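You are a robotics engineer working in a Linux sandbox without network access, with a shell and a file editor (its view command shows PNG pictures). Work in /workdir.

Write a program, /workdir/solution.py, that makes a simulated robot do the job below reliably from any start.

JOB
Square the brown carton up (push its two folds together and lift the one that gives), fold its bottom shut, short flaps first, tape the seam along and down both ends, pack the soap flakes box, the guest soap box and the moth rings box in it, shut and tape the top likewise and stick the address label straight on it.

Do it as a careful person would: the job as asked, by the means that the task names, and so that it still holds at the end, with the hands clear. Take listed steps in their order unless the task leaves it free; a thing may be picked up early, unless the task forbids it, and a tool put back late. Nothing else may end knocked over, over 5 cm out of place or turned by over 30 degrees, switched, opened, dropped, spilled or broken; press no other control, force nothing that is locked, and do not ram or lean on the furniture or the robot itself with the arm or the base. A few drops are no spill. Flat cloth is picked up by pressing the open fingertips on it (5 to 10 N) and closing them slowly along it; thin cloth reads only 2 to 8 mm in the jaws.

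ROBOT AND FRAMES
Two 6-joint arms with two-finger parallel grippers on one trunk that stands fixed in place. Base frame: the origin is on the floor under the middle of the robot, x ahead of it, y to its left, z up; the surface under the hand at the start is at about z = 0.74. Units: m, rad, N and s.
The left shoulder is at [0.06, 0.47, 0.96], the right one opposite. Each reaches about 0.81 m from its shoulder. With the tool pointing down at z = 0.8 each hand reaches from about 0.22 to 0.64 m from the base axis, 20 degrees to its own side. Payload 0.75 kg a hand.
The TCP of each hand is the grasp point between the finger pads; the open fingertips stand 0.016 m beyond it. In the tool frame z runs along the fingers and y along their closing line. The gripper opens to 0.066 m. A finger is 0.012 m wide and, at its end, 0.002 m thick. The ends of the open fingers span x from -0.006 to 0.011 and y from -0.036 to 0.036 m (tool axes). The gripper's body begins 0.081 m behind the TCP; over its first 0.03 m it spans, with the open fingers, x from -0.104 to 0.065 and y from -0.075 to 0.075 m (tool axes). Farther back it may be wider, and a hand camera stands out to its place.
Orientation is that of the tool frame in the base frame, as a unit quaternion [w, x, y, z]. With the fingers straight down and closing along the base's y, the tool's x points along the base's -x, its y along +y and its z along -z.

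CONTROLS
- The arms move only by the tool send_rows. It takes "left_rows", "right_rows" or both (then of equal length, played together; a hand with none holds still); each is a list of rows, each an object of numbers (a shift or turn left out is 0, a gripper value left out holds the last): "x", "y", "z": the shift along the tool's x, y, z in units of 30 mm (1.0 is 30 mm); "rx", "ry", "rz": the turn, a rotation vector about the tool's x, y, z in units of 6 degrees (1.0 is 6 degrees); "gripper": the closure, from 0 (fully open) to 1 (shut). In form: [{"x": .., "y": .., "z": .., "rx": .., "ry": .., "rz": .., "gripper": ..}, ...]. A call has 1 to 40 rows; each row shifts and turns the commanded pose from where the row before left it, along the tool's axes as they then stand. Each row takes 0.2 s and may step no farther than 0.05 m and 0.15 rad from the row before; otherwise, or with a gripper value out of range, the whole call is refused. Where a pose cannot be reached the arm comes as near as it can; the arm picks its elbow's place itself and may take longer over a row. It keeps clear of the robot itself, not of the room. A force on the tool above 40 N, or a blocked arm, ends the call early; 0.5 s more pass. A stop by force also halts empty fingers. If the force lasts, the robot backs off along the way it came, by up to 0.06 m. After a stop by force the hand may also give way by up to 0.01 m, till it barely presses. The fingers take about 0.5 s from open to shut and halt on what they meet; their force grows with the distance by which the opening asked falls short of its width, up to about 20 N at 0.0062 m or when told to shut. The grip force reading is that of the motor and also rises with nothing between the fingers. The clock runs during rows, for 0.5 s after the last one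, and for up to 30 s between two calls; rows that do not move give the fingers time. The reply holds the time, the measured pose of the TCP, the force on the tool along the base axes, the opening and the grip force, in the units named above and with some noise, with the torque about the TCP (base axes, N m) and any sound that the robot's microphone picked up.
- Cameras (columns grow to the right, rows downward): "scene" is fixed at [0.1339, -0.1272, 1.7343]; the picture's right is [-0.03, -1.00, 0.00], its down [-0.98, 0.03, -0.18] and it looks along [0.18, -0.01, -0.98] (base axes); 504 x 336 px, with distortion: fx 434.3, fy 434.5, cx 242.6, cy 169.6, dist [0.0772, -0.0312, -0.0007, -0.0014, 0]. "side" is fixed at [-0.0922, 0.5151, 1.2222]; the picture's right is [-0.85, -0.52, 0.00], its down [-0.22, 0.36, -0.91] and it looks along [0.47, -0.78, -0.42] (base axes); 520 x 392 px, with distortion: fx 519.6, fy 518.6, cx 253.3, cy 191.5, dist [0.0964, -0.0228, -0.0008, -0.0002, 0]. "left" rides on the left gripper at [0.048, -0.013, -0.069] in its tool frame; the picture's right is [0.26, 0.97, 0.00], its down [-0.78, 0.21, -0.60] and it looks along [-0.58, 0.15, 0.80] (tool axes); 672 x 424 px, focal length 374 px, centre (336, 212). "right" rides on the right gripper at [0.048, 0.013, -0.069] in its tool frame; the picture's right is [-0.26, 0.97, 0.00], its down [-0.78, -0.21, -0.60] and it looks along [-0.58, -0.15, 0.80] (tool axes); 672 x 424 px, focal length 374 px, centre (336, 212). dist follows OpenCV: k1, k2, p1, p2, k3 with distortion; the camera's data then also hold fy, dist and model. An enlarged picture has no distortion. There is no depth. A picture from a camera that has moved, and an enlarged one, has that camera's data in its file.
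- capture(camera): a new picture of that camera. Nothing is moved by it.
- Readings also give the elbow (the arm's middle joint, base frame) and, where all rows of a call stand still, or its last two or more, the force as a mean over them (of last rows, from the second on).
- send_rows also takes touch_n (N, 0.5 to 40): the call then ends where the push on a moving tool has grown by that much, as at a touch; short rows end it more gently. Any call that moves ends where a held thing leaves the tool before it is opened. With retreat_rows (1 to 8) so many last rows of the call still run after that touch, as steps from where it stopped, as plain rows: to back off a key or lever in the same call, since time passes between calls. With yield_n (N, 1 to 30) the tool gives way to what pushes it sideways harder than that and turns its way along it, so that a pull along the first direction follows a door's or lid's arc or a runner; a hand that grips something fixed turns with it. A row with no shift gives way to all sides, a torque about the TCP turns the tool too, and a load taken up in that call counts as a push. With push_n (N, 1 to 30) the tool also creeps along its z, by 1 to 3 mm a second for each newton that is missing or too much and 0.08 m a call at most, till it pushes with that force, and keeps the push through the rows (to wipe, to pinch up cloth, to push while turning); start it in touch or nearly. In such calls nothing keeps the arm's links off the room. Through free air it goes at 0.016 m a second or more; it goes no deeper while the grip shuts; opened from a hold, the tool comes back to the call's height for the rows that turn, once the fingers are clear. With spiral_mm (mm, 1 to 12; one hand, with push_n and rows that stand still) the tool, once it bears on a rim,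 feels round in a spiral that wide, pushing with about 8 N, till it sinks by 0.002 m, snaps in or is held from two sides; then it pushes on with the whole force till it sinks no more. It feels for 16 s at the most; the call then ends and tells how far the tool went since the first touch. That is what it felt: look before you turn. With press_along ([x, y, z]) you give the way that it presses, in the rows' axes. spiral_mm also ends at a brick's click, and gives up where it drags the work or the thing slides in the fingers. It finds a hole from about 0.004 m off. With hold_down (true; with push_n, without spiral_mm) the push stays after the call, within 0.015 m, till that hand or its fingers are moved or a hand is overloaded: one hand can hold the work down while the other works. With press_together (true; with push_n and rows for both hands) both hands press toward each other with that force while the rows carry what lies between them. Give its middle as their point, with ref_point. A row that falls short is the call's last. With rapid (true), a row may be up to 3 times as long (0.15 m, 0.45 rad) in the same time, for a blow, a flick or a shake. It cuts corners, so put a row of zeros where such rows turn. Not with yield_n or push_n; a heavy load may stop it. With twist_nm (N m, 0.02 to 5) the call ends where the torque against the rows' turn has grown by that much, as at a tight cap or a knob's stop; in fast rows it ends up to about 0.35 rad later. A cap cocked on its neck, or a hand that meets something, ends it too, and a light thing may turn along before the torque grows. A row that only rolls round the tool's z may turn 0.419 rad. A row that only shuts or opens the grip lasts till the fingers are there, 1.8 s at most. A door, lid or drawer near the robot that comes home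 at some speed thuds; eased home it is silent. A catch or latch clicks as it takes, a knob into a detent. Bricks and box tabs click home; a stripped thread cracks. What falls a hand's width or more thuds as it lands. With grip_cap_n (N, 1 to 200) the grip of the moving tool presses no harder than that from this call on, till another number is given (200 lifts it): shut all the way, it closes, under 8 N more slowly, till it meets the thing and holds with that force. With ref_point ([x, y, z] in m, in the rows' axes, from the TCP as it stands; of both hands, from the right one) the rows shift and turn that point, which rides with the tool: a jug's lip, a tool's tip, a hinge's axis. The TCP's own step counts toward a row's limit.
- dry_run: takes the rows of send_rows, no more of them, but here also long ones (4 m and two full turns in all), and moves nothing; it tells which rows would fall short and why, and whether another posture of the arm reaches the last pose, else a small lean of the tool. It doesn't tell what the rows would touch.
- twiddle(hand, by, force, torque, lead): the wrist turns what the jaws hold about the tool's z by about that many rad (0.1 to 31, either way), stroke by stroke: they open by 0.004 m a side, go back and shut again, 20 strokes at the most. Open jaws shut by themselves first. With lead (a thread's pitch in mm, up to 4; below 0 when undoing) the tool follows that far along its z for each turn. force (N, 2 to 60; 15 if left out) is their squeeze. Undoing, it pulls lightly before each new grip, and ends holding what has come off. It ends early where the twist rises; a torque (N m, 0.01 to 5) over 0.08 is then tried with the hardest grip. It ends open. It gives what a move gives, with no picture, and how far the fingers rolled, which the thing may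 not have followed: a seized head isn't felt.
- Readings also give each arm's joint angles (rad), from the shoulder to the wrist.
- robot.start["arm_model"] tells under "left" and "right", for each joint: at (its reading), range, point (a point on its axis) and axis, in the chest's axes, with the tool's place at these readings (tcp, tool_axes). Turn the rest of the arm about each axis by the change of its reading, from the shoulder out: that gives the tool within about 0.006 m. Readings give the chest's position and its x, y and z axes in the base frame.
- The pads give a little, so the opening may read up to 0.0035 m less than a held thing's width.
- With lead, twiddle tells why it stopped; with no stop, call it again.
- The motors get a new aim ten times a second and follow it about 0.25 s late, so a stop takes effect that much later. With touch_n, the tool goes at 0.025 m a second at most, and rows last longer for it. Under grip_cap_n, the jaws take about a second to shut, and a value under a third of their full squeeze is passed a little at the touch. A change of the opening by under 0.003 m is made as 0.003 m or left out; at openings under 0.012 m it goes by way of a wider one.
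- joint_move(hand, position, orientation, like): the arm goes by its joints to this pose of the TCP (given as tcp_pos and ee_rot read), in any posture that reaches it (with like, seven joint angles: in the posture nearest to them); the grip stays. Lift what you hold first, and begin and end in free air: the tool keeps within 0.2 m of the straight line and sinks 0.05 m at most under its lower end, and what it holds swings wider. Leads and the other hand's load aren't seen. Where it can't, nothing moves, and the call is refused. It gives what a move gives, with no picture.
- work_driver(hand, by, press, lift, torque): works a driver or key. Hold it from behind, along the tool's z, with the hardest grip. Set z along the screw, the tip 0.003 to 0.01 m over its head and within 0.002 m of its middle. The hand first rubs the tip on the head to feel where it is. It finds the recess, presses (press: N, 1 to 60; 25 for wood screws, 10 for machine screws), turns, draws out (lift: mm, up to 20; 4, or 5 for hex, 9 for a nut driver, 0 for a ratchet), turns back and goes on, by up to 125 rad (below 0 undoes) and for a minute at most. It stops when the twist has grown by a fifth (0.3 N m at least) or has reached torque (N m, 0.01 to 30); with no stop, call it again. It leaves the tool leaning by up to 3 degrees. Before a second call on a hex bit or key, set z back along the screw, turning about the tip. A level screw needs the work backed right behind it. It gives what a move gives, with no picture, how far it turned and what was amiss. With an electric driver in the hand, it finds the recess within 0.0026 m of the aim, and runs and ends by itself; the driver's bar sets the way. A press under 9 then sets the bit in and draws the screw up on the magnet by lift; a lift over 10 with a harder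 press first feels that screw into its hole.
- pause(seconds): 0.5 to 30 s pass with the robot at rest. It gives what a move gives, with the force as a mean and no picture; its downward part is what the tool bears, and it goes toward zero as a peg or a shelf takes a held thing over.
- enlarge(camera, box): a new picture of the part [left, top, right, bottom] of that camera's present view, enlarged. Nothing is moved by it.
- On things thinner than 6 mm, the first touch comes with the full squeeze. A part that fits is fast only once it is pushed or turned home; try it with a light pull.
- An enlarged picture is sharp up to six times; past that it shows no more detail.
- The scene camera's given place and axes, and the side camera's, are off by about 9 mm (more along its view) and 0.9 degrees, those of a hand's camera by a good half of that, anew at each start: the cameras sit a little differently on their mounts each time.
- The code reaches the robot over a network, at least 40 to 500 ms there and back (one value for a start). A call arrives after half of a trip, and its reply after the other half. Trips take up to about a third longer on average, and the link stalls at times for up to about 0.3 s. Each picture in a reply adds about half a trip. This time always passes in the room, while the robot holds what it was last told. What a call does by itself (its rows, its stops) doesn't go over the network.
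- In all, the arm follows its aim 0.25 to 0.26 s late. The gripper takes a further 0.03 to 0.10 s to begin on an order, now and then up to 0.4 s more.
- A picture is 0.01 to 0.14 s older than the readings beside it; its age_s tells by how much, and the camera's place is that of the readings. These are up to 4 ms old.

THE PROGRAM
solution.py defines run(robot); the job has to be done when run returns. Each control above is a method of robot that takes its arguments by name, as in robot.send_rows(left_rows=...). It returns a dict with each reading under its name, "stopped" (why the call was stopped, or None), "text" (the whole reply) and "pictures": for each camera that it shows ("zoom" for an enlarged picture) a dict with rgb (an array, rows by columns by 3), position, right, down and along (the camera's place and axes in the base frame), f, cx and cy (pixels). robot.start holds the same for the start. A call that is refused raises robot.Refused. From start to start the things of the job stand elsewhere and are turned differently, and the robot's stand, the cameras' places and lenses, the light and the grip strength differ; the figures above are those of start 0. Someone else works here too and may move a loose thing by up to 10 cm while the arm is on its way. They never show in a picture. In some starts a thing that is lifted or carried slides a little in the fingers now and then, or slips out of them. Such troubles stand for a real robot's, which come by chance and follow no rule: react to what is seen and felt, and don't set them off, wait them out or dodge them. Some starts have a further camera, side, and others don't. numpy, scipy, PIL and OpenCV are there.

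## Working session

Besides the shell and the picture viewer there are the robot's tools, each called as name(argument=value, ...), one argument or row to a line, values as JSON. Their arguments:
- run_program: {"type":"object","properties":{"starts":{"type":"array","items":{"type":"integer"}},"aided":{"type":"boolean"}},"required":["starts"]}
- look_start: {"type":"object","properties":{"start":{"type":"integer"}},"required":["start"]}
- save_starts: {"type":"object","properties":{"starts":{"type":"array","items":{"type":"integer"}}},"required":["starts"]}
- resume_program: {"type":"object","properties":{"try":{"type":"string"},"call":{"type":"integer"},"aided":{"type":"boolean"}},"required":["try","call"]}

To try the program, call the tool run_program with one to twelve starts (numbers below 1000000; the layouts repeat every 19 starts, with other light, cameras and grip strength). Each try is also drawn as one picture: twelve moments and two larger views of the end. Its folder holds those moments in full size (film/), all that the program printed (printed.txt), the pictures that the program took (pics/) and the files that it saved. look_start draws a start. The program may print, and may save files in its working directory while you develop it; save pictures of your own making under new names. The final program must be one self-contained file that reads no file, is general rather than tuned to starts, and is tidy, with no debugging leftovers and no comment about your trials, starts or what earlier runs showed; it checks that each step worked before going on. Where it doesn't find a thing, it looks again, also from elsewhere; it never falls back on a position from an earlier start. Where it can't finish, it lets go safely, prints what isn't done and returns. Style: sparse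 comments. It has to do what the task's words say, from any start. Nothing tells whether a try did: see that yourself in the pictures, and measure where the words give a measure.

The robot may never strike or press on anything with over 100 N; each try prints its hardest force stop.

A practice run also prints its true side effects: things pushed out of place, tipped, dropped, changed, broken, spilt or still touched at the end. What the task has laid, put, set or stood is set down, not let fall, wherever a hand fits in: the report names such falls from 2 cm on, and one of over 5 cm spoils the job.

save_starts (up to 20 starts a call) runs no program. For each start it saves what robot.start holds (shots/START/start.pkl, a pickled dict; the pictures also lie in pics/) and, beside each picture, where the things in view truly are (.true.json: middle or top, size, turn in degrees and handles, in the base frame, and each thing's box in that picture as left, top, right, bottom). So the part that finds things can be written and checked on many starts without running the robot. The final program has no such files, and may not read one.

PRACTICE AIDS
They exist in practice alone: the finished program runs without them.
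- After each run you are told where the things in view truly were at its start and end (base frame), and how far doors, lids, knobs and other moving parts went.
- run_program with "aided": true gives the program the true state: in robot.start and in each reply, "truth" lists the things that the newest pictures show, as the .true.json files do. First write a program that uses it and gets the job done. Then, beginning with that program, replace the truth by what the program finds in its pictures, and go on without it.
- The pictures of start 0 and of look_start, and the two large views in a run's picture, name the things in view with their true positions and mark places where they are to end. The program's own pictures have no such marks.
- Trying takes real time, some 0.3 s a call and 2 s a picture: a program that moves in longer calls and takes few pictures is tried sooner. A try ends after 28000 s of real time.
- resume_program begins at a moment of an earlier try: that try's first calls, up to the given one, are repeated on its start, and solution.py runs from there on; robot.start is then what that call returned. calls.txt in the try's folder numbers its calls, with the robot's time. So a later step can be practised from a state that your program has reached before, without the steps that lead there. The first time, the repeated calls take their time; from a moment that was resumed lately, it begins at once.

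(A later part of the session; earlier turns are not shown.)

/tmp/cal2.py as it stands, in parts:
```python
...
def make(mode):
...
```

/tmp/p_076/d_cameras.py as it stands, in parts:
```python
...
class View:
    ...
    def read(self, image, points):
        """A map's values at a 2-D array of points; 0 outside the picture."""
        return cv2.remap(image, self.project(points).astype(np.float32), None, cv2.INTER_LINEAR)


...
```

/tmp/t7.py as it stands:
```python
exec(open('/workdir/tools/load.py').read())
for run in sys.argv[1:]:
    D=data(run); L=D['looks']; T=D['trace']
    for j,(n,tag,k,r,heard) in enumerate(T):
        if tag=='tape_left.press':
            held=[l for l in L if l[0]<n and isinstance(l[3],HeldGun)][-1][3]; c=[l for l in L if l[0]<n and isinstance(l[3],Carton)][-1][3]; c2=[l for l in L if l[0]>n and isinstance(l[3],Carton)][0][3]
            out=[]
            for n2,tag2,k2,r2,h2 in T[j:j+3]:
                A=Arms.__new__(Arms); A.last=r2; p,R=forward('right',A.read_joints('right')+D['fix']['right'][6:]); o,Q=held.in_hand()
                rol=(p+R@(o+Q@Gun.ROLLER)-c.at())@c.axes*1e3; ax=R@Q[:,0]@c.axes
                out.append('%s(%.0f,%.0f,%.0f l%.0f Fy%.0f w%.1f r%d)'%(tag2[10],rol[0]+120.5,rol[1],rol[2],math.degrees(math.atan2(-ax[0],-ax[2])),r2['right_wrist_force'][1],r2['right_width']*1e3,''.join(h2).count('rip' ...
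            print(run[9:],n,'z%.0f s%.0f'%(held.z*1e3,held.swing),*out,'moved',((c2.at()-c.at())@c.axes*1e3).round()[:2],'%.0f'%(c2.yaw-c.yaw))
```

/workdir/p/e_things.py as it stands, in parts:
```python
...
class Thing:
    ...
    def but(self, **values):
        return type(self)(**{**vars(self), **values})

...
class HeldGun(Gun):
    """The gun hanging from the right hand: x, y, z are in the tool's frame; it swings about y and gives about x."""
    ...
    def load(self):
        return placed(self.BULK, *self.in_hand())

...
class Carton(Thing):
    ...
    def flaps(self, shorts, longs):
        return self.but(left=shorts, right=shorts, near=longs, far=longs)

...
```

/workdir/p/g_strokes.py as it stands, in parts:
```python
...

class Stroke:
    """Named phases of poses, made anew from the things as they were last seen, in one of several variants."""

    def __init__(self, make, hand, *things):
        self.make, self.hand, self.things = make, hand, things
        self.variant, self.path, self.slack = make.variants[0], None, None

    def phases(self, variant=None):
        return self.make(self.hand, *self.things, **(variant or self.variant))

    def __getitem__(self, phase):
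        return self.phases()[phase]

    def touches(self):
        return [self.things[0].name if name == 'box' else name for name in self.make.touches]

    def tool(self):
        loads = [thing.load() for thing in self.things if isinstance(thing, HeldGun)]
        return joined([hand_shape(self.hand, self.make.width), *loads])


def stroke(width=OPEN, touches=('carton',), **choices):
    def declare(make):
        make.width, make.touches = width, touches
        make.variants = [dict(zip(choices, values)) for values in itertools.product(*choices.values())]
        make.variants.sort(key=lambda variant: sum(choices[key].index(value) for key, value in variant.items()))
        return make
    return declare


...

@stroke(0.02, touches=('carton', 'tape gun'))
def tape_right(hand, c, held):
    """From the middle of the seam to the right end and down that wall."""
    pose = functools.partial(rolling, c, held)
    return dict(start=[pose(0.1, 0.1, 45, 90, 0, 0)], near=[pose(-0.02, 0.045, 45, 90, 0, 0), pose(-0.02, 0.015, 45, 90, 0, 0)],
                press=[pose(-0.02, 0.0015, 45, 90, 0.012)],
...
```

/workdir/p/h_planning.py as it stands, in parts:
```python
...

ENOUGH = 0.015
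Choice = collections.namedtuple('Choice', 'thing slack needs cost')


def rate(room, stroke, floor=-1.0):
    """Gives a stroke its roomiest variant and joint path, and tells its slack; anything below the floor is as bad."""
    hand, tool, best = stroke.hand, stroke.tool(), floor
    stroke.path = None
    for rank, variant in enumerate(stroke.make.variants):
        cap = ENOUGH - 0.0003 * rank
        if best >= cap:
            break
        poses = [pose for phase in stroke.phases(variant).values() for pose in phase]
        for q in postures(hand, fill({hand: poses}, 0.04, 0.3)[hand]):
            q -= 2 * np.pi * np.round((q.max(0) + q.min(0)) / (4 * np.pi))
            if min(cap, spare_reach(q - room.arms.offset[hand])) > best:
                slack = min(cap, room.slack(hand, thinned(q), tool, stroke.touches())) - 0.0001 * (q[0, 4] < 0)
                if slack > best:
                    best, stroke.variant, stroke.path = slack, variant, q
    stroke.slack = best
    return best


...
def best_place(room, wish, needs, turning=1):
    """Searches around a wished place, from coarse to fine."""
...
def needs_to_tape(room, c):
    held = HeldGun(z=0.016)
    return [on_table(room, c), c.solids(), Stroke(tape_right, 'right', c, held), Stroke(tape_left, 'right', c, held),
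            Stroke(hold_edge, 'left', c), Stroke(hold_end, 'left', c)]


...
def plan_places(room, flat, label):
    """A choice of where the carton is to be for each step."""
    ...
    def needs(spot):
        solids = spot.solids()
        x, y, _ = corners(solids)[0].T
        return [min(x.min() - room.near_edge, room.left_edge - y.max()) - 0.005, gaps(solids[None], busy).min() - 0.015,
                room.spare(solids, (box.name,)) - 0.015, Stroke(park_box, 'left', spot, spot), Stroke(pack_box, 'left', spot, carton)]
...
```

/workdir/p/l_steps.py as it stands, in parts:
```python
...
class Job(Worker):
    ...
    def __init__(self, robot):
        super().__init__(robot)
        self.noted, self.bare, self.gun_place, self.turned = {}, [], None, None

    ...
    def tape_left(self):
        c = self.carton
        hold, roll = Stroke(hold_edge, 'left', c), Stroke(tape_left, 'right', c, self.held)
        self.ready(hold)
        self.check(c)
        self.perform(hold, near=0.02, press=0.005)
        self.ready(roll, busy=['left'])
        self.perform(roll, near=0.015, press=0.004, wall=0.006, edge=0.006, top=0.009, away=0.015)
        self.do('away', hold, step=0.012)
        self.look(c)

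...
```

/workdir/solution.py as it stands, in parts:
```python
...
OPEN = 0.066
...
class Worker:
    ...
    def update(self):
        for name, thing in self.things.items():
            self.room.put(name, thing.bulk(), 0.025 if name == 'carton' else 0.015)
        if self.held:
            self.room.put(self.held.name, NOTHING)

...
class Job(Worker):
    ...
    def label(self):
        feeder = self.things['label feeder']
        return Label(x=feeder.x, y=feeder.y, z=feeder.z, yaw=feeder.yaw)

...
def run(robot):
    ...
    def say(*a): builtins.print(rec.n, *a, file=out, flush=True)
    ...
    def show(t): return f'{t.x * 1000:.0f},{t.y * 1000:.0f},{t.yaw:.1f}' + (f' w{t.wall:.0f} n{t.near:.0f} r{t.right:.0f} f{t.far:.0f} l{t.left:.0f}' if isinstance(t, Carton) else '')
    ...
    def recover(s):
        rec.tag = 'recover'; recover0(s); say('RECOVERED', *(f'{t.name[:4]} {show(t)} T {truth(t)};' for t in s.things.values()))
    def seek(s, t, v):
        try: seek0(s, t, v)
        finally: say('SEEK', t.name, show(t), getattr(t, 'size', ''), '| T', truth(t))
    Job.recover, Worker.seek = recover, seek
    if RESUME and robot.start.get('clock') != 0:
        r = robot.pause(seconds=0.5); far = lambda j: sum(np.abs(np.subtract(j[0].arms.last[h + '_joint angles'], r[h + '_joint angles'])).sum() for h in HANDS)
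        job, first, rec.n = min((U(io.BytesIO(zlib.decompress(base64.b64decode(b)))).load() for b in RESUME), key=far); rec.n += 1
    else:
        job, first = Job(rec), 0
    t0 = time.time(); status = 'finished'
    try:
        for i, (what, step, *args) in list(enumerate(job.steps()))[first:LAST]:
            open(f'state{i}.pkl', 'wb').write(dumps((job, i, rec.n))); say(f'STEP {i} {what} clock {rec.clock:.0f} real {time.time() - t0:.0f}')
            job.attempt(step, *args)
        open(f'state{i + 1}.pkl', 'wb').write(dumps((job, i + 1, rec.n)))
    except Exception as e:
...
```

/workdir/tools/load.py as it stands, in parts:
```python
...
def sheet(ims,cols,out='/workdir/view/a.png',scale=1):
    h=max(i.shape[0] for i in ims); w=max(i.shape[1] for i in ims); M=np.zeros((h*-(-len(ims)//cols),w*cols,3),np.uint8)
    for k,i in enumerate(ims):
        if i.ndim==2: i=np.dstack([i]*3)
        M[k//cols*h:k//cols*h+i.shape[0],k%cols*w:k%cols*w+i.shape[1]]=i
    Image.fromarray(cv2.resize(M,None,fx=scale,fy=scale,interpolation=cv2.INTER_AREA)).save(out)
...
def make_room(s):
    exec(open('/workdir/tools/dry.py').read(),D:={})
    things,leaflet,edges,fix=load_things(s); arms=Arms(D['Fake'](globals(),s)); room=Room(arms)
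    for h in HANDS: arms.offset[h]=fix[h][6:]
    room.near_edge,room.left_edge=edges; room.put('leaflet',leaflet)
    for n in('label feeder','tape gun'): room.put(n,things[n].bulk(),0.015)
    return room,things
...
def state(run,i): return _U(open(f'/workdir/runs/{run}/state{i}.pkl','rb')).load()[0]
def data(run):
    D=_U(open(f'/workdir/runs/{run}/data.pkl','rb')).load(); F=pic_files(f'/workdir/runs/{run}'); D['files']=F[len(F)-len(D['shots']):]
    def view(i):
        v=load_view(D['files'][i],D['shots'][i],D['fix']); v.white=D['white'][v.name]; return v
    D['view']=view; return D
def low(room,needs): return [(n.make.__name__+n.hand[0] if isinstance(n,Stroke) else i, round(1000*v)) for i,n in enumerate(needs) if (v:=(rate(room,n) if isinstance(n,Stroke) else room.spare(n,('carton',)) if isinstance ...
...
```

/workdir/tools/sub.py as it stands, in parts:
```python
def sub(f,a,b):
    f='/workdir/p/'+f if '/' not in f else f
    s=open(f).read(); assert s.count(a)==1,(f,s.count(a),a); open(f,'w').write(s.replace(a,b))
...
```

View /workdir/view/a.png

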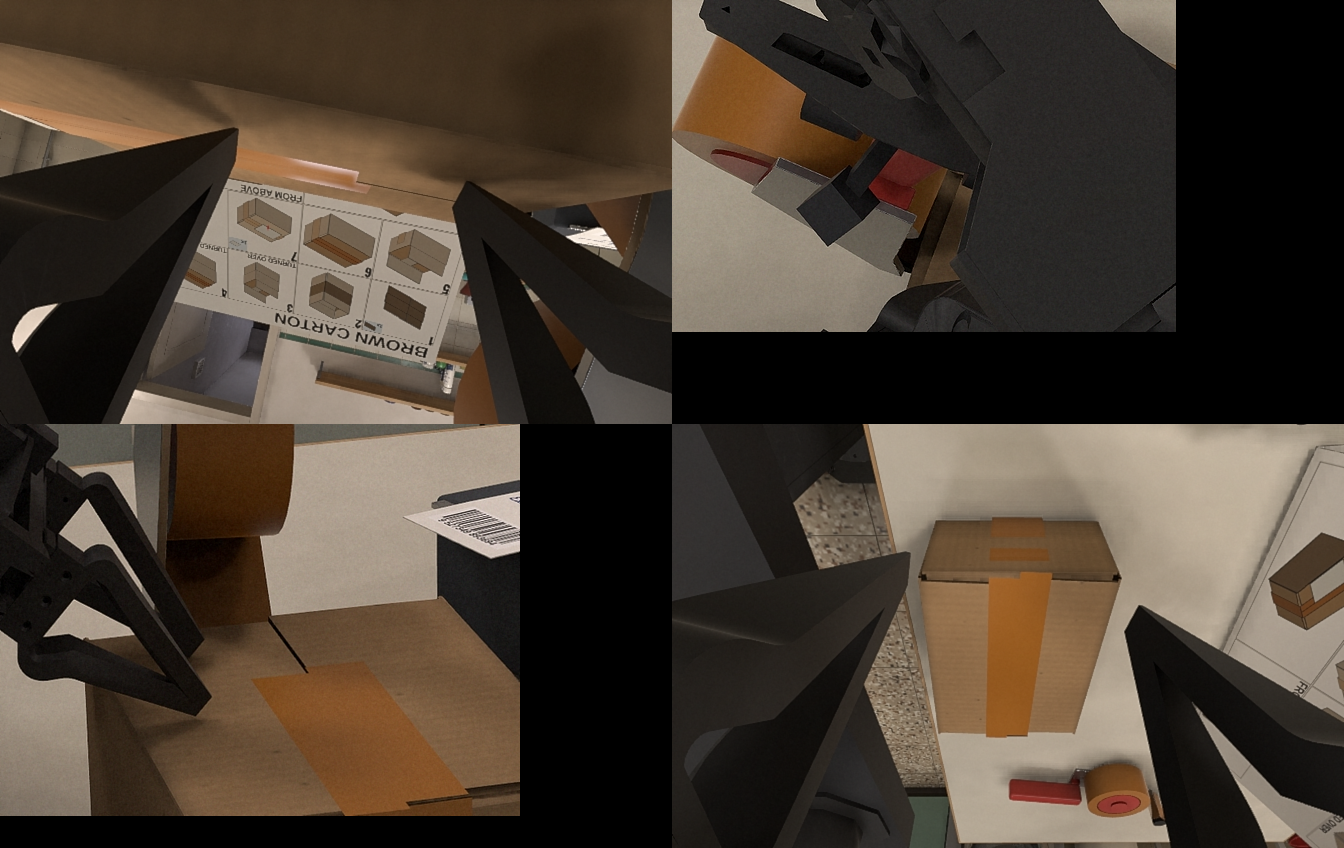

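```bash
cd /workdir && export OMP_NUM_THREADS=1; nproc; ls shots/*/things.pkl | wc -l; cat > /tmp/t10.py <<'E'
exec(open('/workdir/tools/load.py').read())
s=int(sys.argv[1]); room,things=make_room(s); flat=things['carton']
inv=flat.but(lying=False,wall=90,legs=0).flaps(90,90)
out=[]
for lean in (16,10,5,0):
    tape_left.__defaults__=(lean,0.018)
    for c in (inv,inv.but(legs=90)):
        b=best_place(room,c.but(x=.33,y=-.11,yaw=-90),lambda c:needs_to_tape(room,c))
        out.append('%d:(%.0f,%.0f,%.0f s%.0f %s)'%(lean,b.thing.x*1e3,b.thing.y*1e3,b.thing.yaw,b.slack*1e3,','.join(f'{a}{v}' for a,v in low(room,b.needs) if v<6)))
print(s,*out[::2]); print('  ',*out[1::2])
E
for s in 0 1 2 3 4 5 6 7 8 9 10 11; do python /tmp/t10.py $s > /tmp/o10_$s.txt 2>&1 & done; wait; cat /tmp/o10_{0,1,2,3,4,5,6,7,8,9,10,11}.txt | cut -c1-260
```

```text
1
12
Traceback (most recent call last):
  File "/tmp/t10.py", line 8, in <module>
    b=best_place(room,c.but(x=.33,y=-.11,yaw=-90),lambda c:needs_to_tape(room,c))
  File "<string>", line 1645, in best_place
  File "<string>", line 1635, in best_of
Trouble: no place within reach
1 16:(354,-145,-90 s13 ) 10:(344,-175,-93 s8 ) 5:(335,-207,-99 s-7 0-7,tape_rightr5,tape_leftr-4,hold_edgel5) 0:(287,-223,-102 s-60 0-60,13,tape_rightr-7,tape_leftr-5,hold_edgel-8)
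   16:(354,-110,-90 s13 ) 10:(354,-145,-90 s15 ) 5:(345,-161,-90 s12 ) 0:(330,-180,-90 s4 04,tape_leftr5,hold_edgel4)
Traceback (most recent call last):
  File "/tmp/t10.py", line 8, in <module>
    b=best_place(room,c.but(x=.33,y=-.11,yaw=-90),lambda c:needs_to_tape(room,c))
  File "<string>", line 1645, in best_place
  File "<string>", line 1635, in best_of
Trouble: no place within reach
3 16:(354,-145,-90 s14 ) 10:(330,-180,-102 s11 ) 5:(325,-207,-99 s5 tape_rightr5,hold_edgel5) 0:(287,-223,-102 s-10 0-5,13,tape_rightr-10,tape_leftr-7,hold_edgel-8)
   16:(354,-110,-90 s13 ) 10:(354,-129,-90 s13 ) 5:(354,-180,-96 s15 ) 0:(339,-215,-102 s9 )
Traceback (most recent call last):
  File "/tmp/t10.py", line 8, in <module>
    b=best_place(room,c.but(x=.33,y=-.11,yaw=-90),lambda c:needs_to_tape(room,c))
  File "<string>", line 1645, in best_place
  File "<string>", line 1635, in best_of
Trouble: no place within reach
Traceback (most recent call last):
  File "/tmp/t10.py", line 8, in <module>
    b=best_place(room,c.but(x=.33,y=-.11,yaw=-90),lambda c:needs_to_tape(room,c))
  File "<string>", line 1645, in best_place
  File "<string>", line 1635, in best_of
Trouble: no place within reach
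6 16:(354,-145,-90 s13 ) 10:(330,-180,-102 s11 ) 5:(325,-207,-99 s5 tape_rightr5,tape_leftr5,hold_edgel5) 0:(287,-223,-102 s-15 0-15,13,tape_rightr-7,tape_leftr-5,hold_edgel-8)
   16:(354,-110,-90 s13 ) 10:(354,-145,-90 s15 ) 5:(349,-172,-93 s14 ) 0:(335,-215,-105 s10 )
Traceback (most recent call last):
  File "/tmp/t10.py", line 8, in <module>
    b=best_place(room,c.but(x=.33,y=-.11,yaw=-90),lambda c:needs_to_tape(room,c))
  File "<string>", line 1645, in best_place
  File "<string>", line 1635, in best_of
Trouble: no place within reach
Traceback (most recent call last):
  File "/tmp/t10.py", line 8, in <module>
    b=best_place(room,c.but(x=.33,y=-.11,yaw=-90),lambda c:needs_to_tape(room,c))
  File "<string>", line 1645, in best_place
  File "<string>", line 1635, in best_of
Trouble: no place within reach
Traceback (most recent call last):
  File "/tmp/t10.py", line 8, in <module>
    b=best_place(room,c.but(x=.33,y=-.11,yaw=-90),lambda c:needs_to_tape(room,c))
  File "<string>", line 1645, in best_place
  File "<string>", line 1635, in best_of
Trouble: no place within reach
Traceback (most recent call last):
  File "/tmp/t10.py", line 8, in <module>
    b=best_place(room,c.but(x=.33,y=-.11,yaw=-90),lambda c:needs_to_tape(room,c))
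  File "<string>", line 1645, in best_place
  File "<string>", line 1635, in best_of
Trouble: no place within reach
11 16:(354,-145,-90 s14 ) 10:(344,-164,-90 s3 tape_leftr3) 5:(330,-199,-96 s-17 0-17,tape_rightr4,tape_leftr-8,hold_edgel-5) 0:(287,-223,-102 s-70 0-70,13,tape_rightr-12,tape_leftr-8,hold_edgel-8)
   16:(354,-110,-90 s12 ) 10:(354,-129,-90 s12 ) 5:(354,-172,-93 s12 ) 0:(340,-180,-90 s1 04,tape_leftr1,hold_edgel2)
```

```bash
cd /workdir && cat tools/build.py tools/smoke.py && cat p/b_kinematics.py | sed -n 1,110p
```

```text
"""build.py final | dev [LAST] [RUN:STEP ...]"""
import sys,glob,base64,zlib,re
a=sys.argv[1:]; src=''.join(open(f).read() for f in sorted(glob.glob('/workdir/p/[a-l]_*.py')))
if a[0]=='final': src+=open('/workdir/p/m_run.py').read()
else:
    R=[]; last=[x for x in a[1:] if ':' not in x]
    for run,step in (x.split(':') for x in a[1:] if ':' in x):
        d=f'/workdir/runs/{run}'; R.append(base64.b64encode(zlib.compress(open(f'{d}/state{step}.pkl','rb').read())).decode())
        print('try',run,'call',re.search(rf'^(\d+) STEP {step} .*',open(d+'/log.txt').read(),re.M).group(0))
    src+=f'RESUME={R!r}\nLAST={last[0] if last else None}\n'+open('/workdir/p/x_dev.py').read()
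compile(src,'solution.py','exec'); open('/workdir/solution.py','w').write(src); print(len(src.split('\n')),'lines')
"""runs the BUILT solution.py on the ideal robot with perception stubbed; forces one recover per step"""
import runpy,os,sys,pickle,types
os.makedirs('/tmp/smoke',exist_ok=True); os.chdir('/tmp/smoke')
G={'__name__':'sol'}; exec(compile(open('/workdir/solution.py').read(),'solution.py','exec'),G)
exec(open('/workdir/tools/dry.py').read(),D:={}); s=int(sys.argv[1]) if sys.argv[1:] else 5
T,leaflet,edges,fix=pickle.load(open(f'/workdir/shots/{s}/things.pkl','rb')); things={n:G[c](**v) for n,(c,v) in T.items()}
r=D['Fake'](G,s); Fit=G['Fit']; cur={}
def cal(j): cur['j']=j; j.room.put('unseen',G['NOTHING']); j.rest(*G['HANDS']); j.eyes.white={k:G['np'].zeros(3) for k in j.eyes.fix}; return ()
G['Worker'].calibrate=cal; G['survey']=lambda *a:(things,leaflet,edges)
G['search']=lambda t,*a:(t,1); G['refine']=lambda t,*a:Fit(t.but(swing=0) if isinstance(t,G['HeldGun']) else t,0.9,1); G['bare_ends']=lambda *a:[]
G['find']=lambda v,*a:Fit(v[0],.9,1); G['Worker'].grips=lambda j,h,w:True; G['Carton'].variants=lambda c:[c]
r0=G['Worker'].ready; n=[0]
def ready(j,*a,**k):
    n[0]+=1
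    if sys.argv[2:] and n[0]%int(sys.argv[2])==0 and not k and a[0].make.__name__!='watch': raise G['Trouble']('test')
    return r0(j,*a,**k)
G['Worker'].ready=ready
G['run'](r); print('calls',r.calls)
if os.path.exists('log.txt'): os.system('grep -A12 FAILED log.txt | cut -c1-200')
# ---------------------------------------------------------------- the robot's shape and kinematics

HANDS = ('left', 'right')
SIDE = {'left': -1, 'right': 1}
OTHER = {'left': 'right', 'right': 'left'}
SHOULDER = {'left': vec(0.06, 0.47, 0.96), 'right': vec(0.06, -0.47, 0.96)}
LOW = vec(-3.054, -1.815, 0.24, -3.054, -1.8326, -3.054)
HIGH = vec(3.054, 1.2217, 3.1067, 3.054, 2.199, 3.054)
LEVER = vec(0.6, 0.6, 0.45, 0.2, 0.22, 0.11)
OPEN = 0.066
DOWN = np.diag([-1., 1., -1.])
PLATFORM = block((-0.4, -0.7, 0.6), (0.175, 0.7, 0.832))
UPPER_ARM = joined([block((-0.025, -0.05, 0.06), (0.025, 0.05, 0.31)), block((0, -0.055, 0.27), (0.09, 0.055, 0.33))])
FOREARM = joined([block((-0.028, -0.05, -0.02), (0.028, 0.05, 0.2)), block((-0.03, -0.04, 0.2), (0.03, 0.04, 0.32))])
FINGER_CUTS = (0, 0.007, 0.016, 0.028, 0.043, 0.06, 0.091)
ARM_PARTS, BODY_PARTS, FINGER_PARTS = 4, 5, 2 * (len(FINGER_CUTS) - 1)


def spin(axis, angle):
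    R = np.zeros(np.shape(angle) + (3, 3))
    i, j = (axis + 1) % 3, (axis + 2) % 3
    R[..., axis, axis] = 1
    R[..., i, i] = R[..., j, j] = np.cos(angle)
    R[..., j, i] = np.sin(angle)
    R[..., i, j] = -R[..., j, i]
    return R


def links(hand, q):
    upper = spin(2, SIDE[hand] * q[..., 0]) @ spin(1, q[..., 1])
    elbow = SHOULDER[hand] + upper @ vec(0.06, 0, 0.3)
    fore = upper @ spin(1, q[..., 2])
    tool = fore @ spin(2, SIDE[hand] * q[..., 3]) @ spin(1, q[..., 4]) @ spin(2, SIDE[hand] * q[..., 5])
    return (SHOULDER[hand], upper), (elbow, fore), (elbow + 0.3 * fore[..., 2] + 0.2 * tool[..., 2], tool)


def forward(hand, q):
    return links(hand, q)[2]


def jacobian(hand, q):
    p, R = forward(hand, q + 1e-4 * np.eye(7, 6, -1))
    dR = R[1:] @ R[0].T
    return np.vstack([(p[1:] - p[0]).T, dR[:, 2, 1], dR[:, 0, 2], dR[:, 1, 0]]) / 1e-4


def postures(hand, poses):
    """The continuous joint paths through a dense list of poses; none if one is out of reach."""
    p, R = (np.array(part) for part in zip(*poses))
    wrist = p - 0.2 * R[:, :, 2] - SHOULDER[hand]
    far, upper, kink = norm(wrist), math.hypot(0.06, 0.3), math.atan2(0.06, 0.3)
    if far.max() > upper + 0.3 - 1e-4 or far.min() < 0.05:
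        return []
    waist = np.arctan2(wrist[:, 1], wrist[:, 0])
    lift = (np.arctan2(norm(wrist[:, :2]), wrist[:, 2]) - kink
            - np.arccos((upper ** 2 + far ** 2 - 0.09) / (2 * upper * far)))
    bend = np.pi + kink - np.arccos((upper ** 2 + 0.09 - far ** 2) / (0.6 * upper))
    M = np.swapaxes(spin(2, waist) @ spin(1, lift + bend), 1, 2) @ R
    g, out = SIDE[hand], []
    for flip in (1, -1):
        q = np.column_stack([g * waist, lift, bend, g * np.arctan2(flip * M[:, 1, 2], flip * M[:, 0, 2]),
                             flip * np.arccos(np.clip(M[:, 2, 2], -1, 1)),
                             g * np.arctan2(flip * M[:, 2, 1], -flip * M[:, 2, 0])])
        out.append(np.unwrap(q, axis=0))
    return out


def nearest_posture(hand, poses, like):
    paths = [q + 2 * np.pi * np.round((like - q[0]) / (2 * np.pi)) for q in postures(hand, poses)]
    return min(paths, key=lambda q: np.abs(q[0] - like).sum(), default=None)


def joint_room(q):
    """Least distance of read joint angles from their limits and from the wrist's singularity."""
    return min((q - LOW).min(), (HIGH - q).min(), np.abs(q[..., 4]).min() - 0.1)


def spare_reach(q):
    """What the arm has left, in metres, before it is stretched or a joint is at a limit."""
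    stretch = math.sqrt(0.1836 + 0.18356 * math.cos(q[..., 2].min() - 0.197))
    return min(0.606 - stretch, 0.15 * (joint_room(q) - 0.03))


def hand_shape(hand, width):
    y = SIDE[hand] * 0.013
    parts = [block((-0.033, -0.035, -0.225), (0.03, 0.035, -0.1)),
             block((-0.033, -0.075, -0.1), (0.027, 0.075, -0.075)),
             block((0.035, y - 0.011, -0.088), (0.057, y + 0.011, -0.068)),
             block((-0.104, -0.022, -0.125), (-0.055, 0.022, -0.085)),
             block((-0.055, -0.02, -0.125), (-0.03, 0.02, -0.1))]
    for near, far in zip(FINGER_CUTS, FINGER_CUTS[1:]):
        d = min(0.064, 0.3 * near + 0.7 * far)
        parts += [block((-0.001 - 0.42 * d, s * (width / 2 + 0.087 * near), 0.016 - far),
                        (0.008 + 0.31 * d, s * (width / 2 + 0.002 + 0.42 * d), 0.016 - near)) for s in (-1, 1)]
    return joined(parts)


def arm_shape(hand, q, tool_shape):
    upper, fore, tool = links(hand, q)
    return np.concatenate([placed(UPPER_ARM, *upper), placed(FOREARM, *fore), placed(tool_shape, *tool)], axis=-3)


def tip_at(point, axes, y=0.0, x=0.0035, depth=0.0):
    """The tool pose that puts a place at the fingers' ends on a point."""
    return point - axes @ vec(x, y, 0.016 - depth), axes
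```

```bash
cd /workdir && export OMP_NUM_THREADS=1; python - <<'E'
exec(open('/workdir/tools/sub.py').read())
sub('p/g_strokes.py','''def stroke(width=OPEN, touches=('carton',), **choices):
    def declare(make):
        make.width, make.touches = width, touches
''','''def stroke(width=OPEN, touches=('carton',), cost=0.0003, **choices):
    """Declares a stroke. Of its variants the first are best: each later one has to gain so much more room."""
    def declare(make):
        make.width, make.touches, make.cost = width, touches, cost
''')
sub('p/h_planning.py','cap = ENOUGH - 0.0003 * rank','cap = ENOUGH - stroke.make.cost * rank')
sub('p/g_strokes.py','''@stroke(0.02, touches=('carton', 'tape gun'))
def tape_left(hand, c, held, lean=10, press=0.018):
    """Up the left wall and along the seam, onto the first strip."""
    pose = functools.partial(rolling, c, held)
''','''@stroke(0.02, touches=('carton', 'tape gun'), cost=0.0035, lean=(4, 8, 12, 16))
def tape_left(hand, c, held, lean, press=0.018):
    """Up the left wall and along the seam, onto the first strip. The more the gun leans, the sooner its frame meets the edge."""
    pose = functools.partial(rolling, c, held)
''')
E
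cat tools/sub.py; python tools/build.py dev 13 078_start12:12 && python - <<'E'
s=open('/workdir/solution.py').read()
a="key=far); rec.n += 1\n"
assert a in s
s=s.replace(a,a+"        job.update(); job.plan = plan_places(job.room, job.carton, job.label()); say('PLAN', *(f'{k} {show(v.thing)} {v.slack:.3f}' for k, v in job.plan.items()))\n")
open('/workdir/solution.py','w').write(s)
E
python - <<'E'
exec(open('/workdir/tools/load.py').read())
j=state('078_start12',12); t=time.time(); j.update(); p=plan_places(j.room,j.carton,j.label()); print(time.time()-t)
for k,v in p.items(): print(k,round(v.thing.x,3),round(v.thing.y,3),v.thing.yaw,round(v.slack,4),[n.variant for n in v.needs if isinstance(n,Stroke) and n.make is tape_left])
E
```

```text
def sub(f,a,b):
    f='/workdir/p/'+f if '/' not in f else f
    s=open(f).read(); assert s.count(a)==1,(f,s.count(a),a); open(f,'w').write(s.replace(a,b))
def between(f,a,z,b):
    """replaces from a up to (not including) z; z=None: to the end"""
    f='/workdir/p/'+f if '/' not in f else f
    s=open(f).read(); assert s.count(a)==1,(f,s.count(a),a); i=s.index(a); j=len(s) if z is None else s.index(z,i+1); open(f,'w').write(s[:i]+b+s[j:])
try 078_start12 call 763 STEP 12 tape the top clock 1482 real 2368
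2584 lines
4.1437225341796875
bottom 0.359 -0.055 -90.0 0.0149 []
square 0.35 -0.03 -90.0 0.0126 []
stand 0.355 -0.043 -90.0 0.0149 []
top 0.339 -0.009 -90.0 0.0118 []
bottom tape 0.335 -0.118 -90.0 0.0045 [{'lean': 16}]
turn over 0.34 -0.1 -90.0 0.0119 []
top tape 0.349 -0.145 -90.0 0.0115 [{'lean': 8}]
label 0.349 -0.145 -90.0 0.0149 []
```

resume_program(
  try="078_start12",
  call=763,
  aided=true,
)

```text
start 12: the program ran to its end; ended at 1681 s after 110 calls; force stops 0; side effects: none; picture: runs/082_start12/film.png
truly, at the start (base frame, m): brown carton middle [0.477, -0.179, 0.742], turned -82.0 degrees; soap flakes box middle [0.41, 0.114, 0.77], turned -94.0 degrees; brown carton inside top [0.435, -0.185, 0.818], turned -82.0 degrees; guest soap box middle [0.448, 0.23, 0.76], turned -92.0 degrees; moth rings box middle [0.322, 0.153, 0.771], turned -96.0 degrees; address label middle [0.553, 0.154, 0.815], turned -76.0 degrees; brown carton left bottom flap middle [0.391, -0.161, 0.748], turned to 0.0 degrees (shut 90.0, open 0.0); label feeder middle [0.578, 0.16, 0.777], turned -76.0 degrees; brown carton front bottom flap middle [0.391, -0.192, 0.742], turned to 0.0 degrees (shut 90.0, open 0.0); brown carton left wall middle [0.472, -0.15, 0.748], turned to 2.0 degrees (shut 90.0, open 0.0); brown carton back bottom flap middle [0.413, -0.34, 0.751], turned to 0.0 degrees (shut 90.0, open 0.0); brown carton left top flap middle [0.554, -0.138, 0.748], turned to 0.0 degrees (shut 90.0, open 0.0); brown carton right bottom flap middle [0.421, -0.369, 0.744], turned to -0.0 degrees (shut 90.0, open 0.0); brown carton front top flap middle [0.562, -0.167, 0.742], turned to 0.0 degrees (shut 90.0, open 0.0); brown carton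 back wall middle [0.498, -0.328, 0.751], turned to 178.0 degrees (shut 90.0, open 0.0)
truly, at the end (base frame, m): brown carton middle [0.435, -0.14, 0.79], turned -91.0 degrees; brown carton inside top [0.359, -0.139, 0.748], turned -91.0 degrees; moth rings box middle [0.401, -0.107, 0.778], turned 89.0 degrees; address label middle [0.553, 0.154, 0.815], turned -76.0 degrees; brown carton left top flap middle [0.361, -0.074, 0.834], turned to 90.0 degrees (shut 90.0, open 0.0); brown carton right top flap middle [0.357, -0.211, 0.834], turned to 90.0 degrees (shut 90.0, open 0.0); brown carton left wall middle [0.36, -0.036, 0.79], turned to 87.5 degrees (shut 90.0, open 0.0); brown carton right wall middle [0.358, -0.249, 0.79], turned to 87.5 degrees (shut 90.0, open 0.0); brown carton back top flap middle [0.32, -0.145, 0.838], turned to 90.3 degrees (shut 90.0, open 0.0); brown carton front top flap middle [0.397, -0.14, 0.838], turned to 90.3 degrees (shut 90.0, open 0.0); brown carton back wall middle [0.282, -0.145, 0.79], turned to 92.5 degrees (shut 90.0, open 0.0); label feeder middle [0.578, 0.16, 0.777], turned -76.0 degrees; red tape gun middle [0.517, -0.51, 0.769], turned -10.0 degrees; carton leaflet middle [0.724, -0.145, 0.873], turned -87.0 degrees
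truly, parts that move: brown carton left bottom flap turns from 90 (shut) to 0 (open) degrees: 0 at the start, 0 to 89.7 on the way, 89.7 at the end; brown carton front bottom flap turns from 90 (shut) to 0 (open) degrees: 0 at the start, 0 to 90 on the way, 90 at the end; brown carton left wall turns from 90 (shut) to 0 (open) degrees: 2 at the start, 2 to 87.6 on the way, 87.5 at the end; brown carton back bottom flap turns from 90 (shut) to 0 (open) degrees: 0 at the start, 0 to 0 on the way, 0 at the end; brown carton left top flap turns from 90 (shut) to 0 (open) degrees: 0 at the start, 0 to 90 on the way, 90 at the end; brown carton right bottom flap turns from 90 (shut) to 0 (open) degrees: -0 at the start, -0 to 89.7 on the way, 89.7 at the end; brown carton front top flap turns from 90 (shut) to 0 (open) degrees: 0 at the start, 0 to 90.3 on the way, 90.3 at the end; brown carton back wall turns from 90 (shut) to 0 (open) degrees: 178 at the start, 92.4 to 178 on the way, 92.5 at the end
finished | call 873 real 244
```

```bash
cd /workdir && export OMP_NUM_THREADS=1; grep -n "tape_left\|GUN\|NOTE\|PLAN" runs/082_start12/log.txt | head -40 | cut -c1-200; python /tmp/t7.py 082_start12; python - <<'E'
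exec(open('/workdir/tools/load.py').read())
D=data('082_start12'); ids=D['looks'][-1][6]
sheet([D['view'](i).rgb for i in ids],3,scale=.7)
E
```

```text
1:764 PLAN bottom 359,-55,-90.0 w84 n0 r0 f0 l44 0.015 square 350,-30,-90.0 w2 n0 r0 f0 l0 0.013 stand 355,-43,-90.0 w85 n0 r0 f0 l45 0.015 top 339,-9,-90.0 w90 n0 r0 f0 l0 0.012 bottom tape 335,-118,
31:800 GUN#4 0.5,0.0,17.8 swing 6.4 share 0.44 | T (array([-1.,  3., 15.]), 5.1)
55:832 GUN#8 1.0,0.0,20.4 swing 3.3 share 0.46 | T (array([-2.,  3., 14.]), 4.2)
62:840    to tape_left send_ R[2, -1, 0] w22.4
63:840 READY tape_left right {'lean': 12} 8
64:841    tape_left.near send_ R[-7, -9, -9] w21.8
65:842    tape_left.press send_ R[-7, -3, -9] w22.8 heard: rip
66:843    tape_left.wall send_ R[9, 15, 4] w22.8
67:844    tape_left.edge send_ R[10, 13, 2] w22.8 heard: rip
68:845    tape_left.top send_ R[9, 4, 6] w22.8 heard: rip, rip, rip
69:846    tape_left.away send_ R[-7, 2, -9] w21.6 heard: snap
74:857 GUN#11 0.8,0.0,20.8 swing 5.4 share 0.46 | T (array([-1.,  3., 17.]), 3.3)
12 842 z20 s3 p(30,-9,-36 l7 Fy-3 w22.8 r1) w(32,-10,-3 l11 Fy15 w22.8 r0) e(34,-3,-1 l15 Fy13 w22.8 r1) moved [-0. -0.] -0
```

View /workdir/view/a.png

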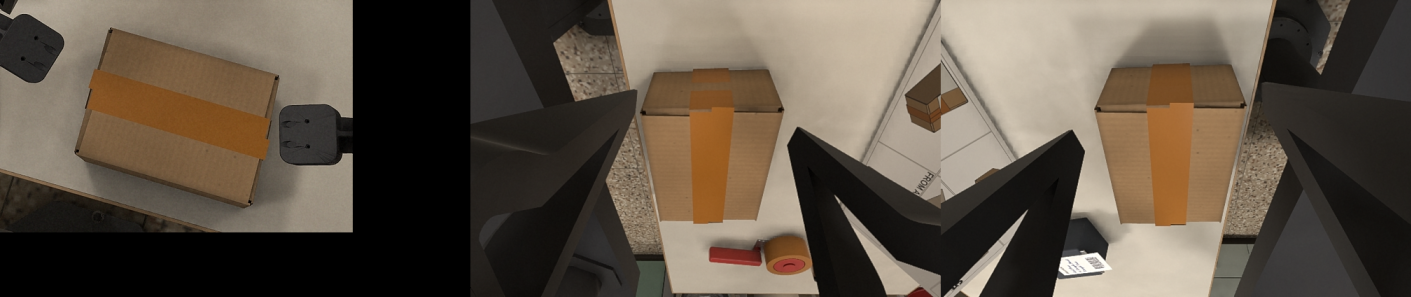

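```bash
cd /workdir && export OMP_NUM_THREADS=1; python - <<'E'
exec(open('/workdir/tools/sub.py').read())
sub('g_strokes.py','''cost=0.0003, **choices):
    """Declares a stroke. Of its variants the first are best: each later one has to gain so much more room."""''','''cost=0.02, **choices):
    """Declares a stroke. Of its variants the first are best: each later one loses a share of the room that counts."""''')
sub('g_strokes.py','cost=0.0035, lean=(4, 8, 12, 16))','cost=0.17, lean=(6, 9, 11, 13, 16))')
sub('g_strokes.py','''    def __init__(self, make, hand, *things):
        self.make, self.hand, self.things = make, hand, things
''','''    def __init__(self, make, hand, *things, enough=ENOUGH):
        self.make, self.hand, self.things, self.enough = make, hand, things, enough
''')
sub('g_strokes.py','''class Stroke:
''','''ENOUGH = 0.015


class Stroke:
''')
sub('h_planning.py','ENOUGH = 0.015\n','')
sub('h_planning.py','cap = ENOUGH - stroke.make.cost * rank','cap = stroke.enough * (1 - stroke.make.cost * rank)')
sub('l_steps.py',"Stroke(tape_left, 'right', c, self.held)","Stroke(tape_left, 'right', c, self.held, enough=0.004)")
E
cat > /tmp/t10.py <<'E'
exec(open('/workdir/tools/load.py').read())
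for s in range(12):
    room,things=make_room(s); flat=things['carton']
    inv=flat.but(lying=False,wall=90,legs=0).flaps(90,90)
    out=[]
    for c in (inv,inv.but(legs=90)):
        b=best_place(room,c.but(x=.33,y=-.14,yaw=-90),lambda c:needs_to_tape(room,c))
        l=low(room,b.needs); r=Stroke(tape_left,'right',b.thing,HeldGun(z=.02),enough=.004); rate(room,r)
        out.append('(%.0f,%.0f,%.0f s%.0f lean %d/%d %s)'%(b.thing.x*1e3,b.thing.y*1e3,b.thing.yaw,b.slack*1e3,b.needs[3].variant['lean'],r.variant['lean'],','.join(f'{a}{v}' for a,v in l)))
    print(s,'edge %.0f'%(room.near_edge*1e3),*out)
E
time python /tmp/t10.py 2>&1 | tail -20
```

```text
0 edge 190 (335,-148,-90 s7 lean 13/13 tape_leftr7,hold_edgel8) (354,-140,-90 s12 lean 9/9 )
1 edge 240 (340,-164,-90 s8 lean 11/11 tape_rightr10,tape_leftr10,hold_edgel8) (354,-140,-90 s12 lean 9/9 )
2 edge 195 (330,-167,-99 s10 lean 11/11 tape_leftr10,hold_edgel10) (354,-140,-90 s12 lean 9/9 )
3 edge 185 (340,-167,-93 s9 lean 11/11 tape_rightr9,tape_leftr10) (354,-140,-90 s12 lean 9/9 )
4 edge 200 (330,-167,-99 s10 lean 11/11 tape_leftr10,hold_edgel10) (359,-140,-90 s12 lean 9/9 )
5 edge 180 (330,-167,-99 s10 lean 11/11 tape_leftr10,hold_edgel10) (354,-140,-90 s12 lean 9/9 )
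6 edge 195 (335,-175,-99 s10 lean 11/11 tape_leftr10) (354,-140,-90 s12 lean 9/9 )
7 edge 200 (330,-167,-99 s10 lean 11/11 tape_leftr10,hold_edgel10) (354,-140,-90 s12 lean 9/9 )
8 edge 205 (335,-148,-90 s7 lean 13/13 tape_rightr10,tape_leftr7,hold_edgel8) (354,-140,-90 s12 lean 9/9 )
9 edge 175 (330,-167,-99 s10 lean 11/11 tape_leftr10,hold_edgel10) (354,-140,-90 s12 lean 9/9 )
10 edge 195 (330,-167,-99 s10 lean 11/11 tape_leftr10,hold_edgel10) (354,-140,-90 s12 lean 9/9 )
11 edge 250 (344,-148,-90 s7 lean 13/13 08,tape_leftr7) (354,-140,-90 s12 lean 9/9 )
real	0m34.233s
user	0m32.690s
sys	0m0.091s
```

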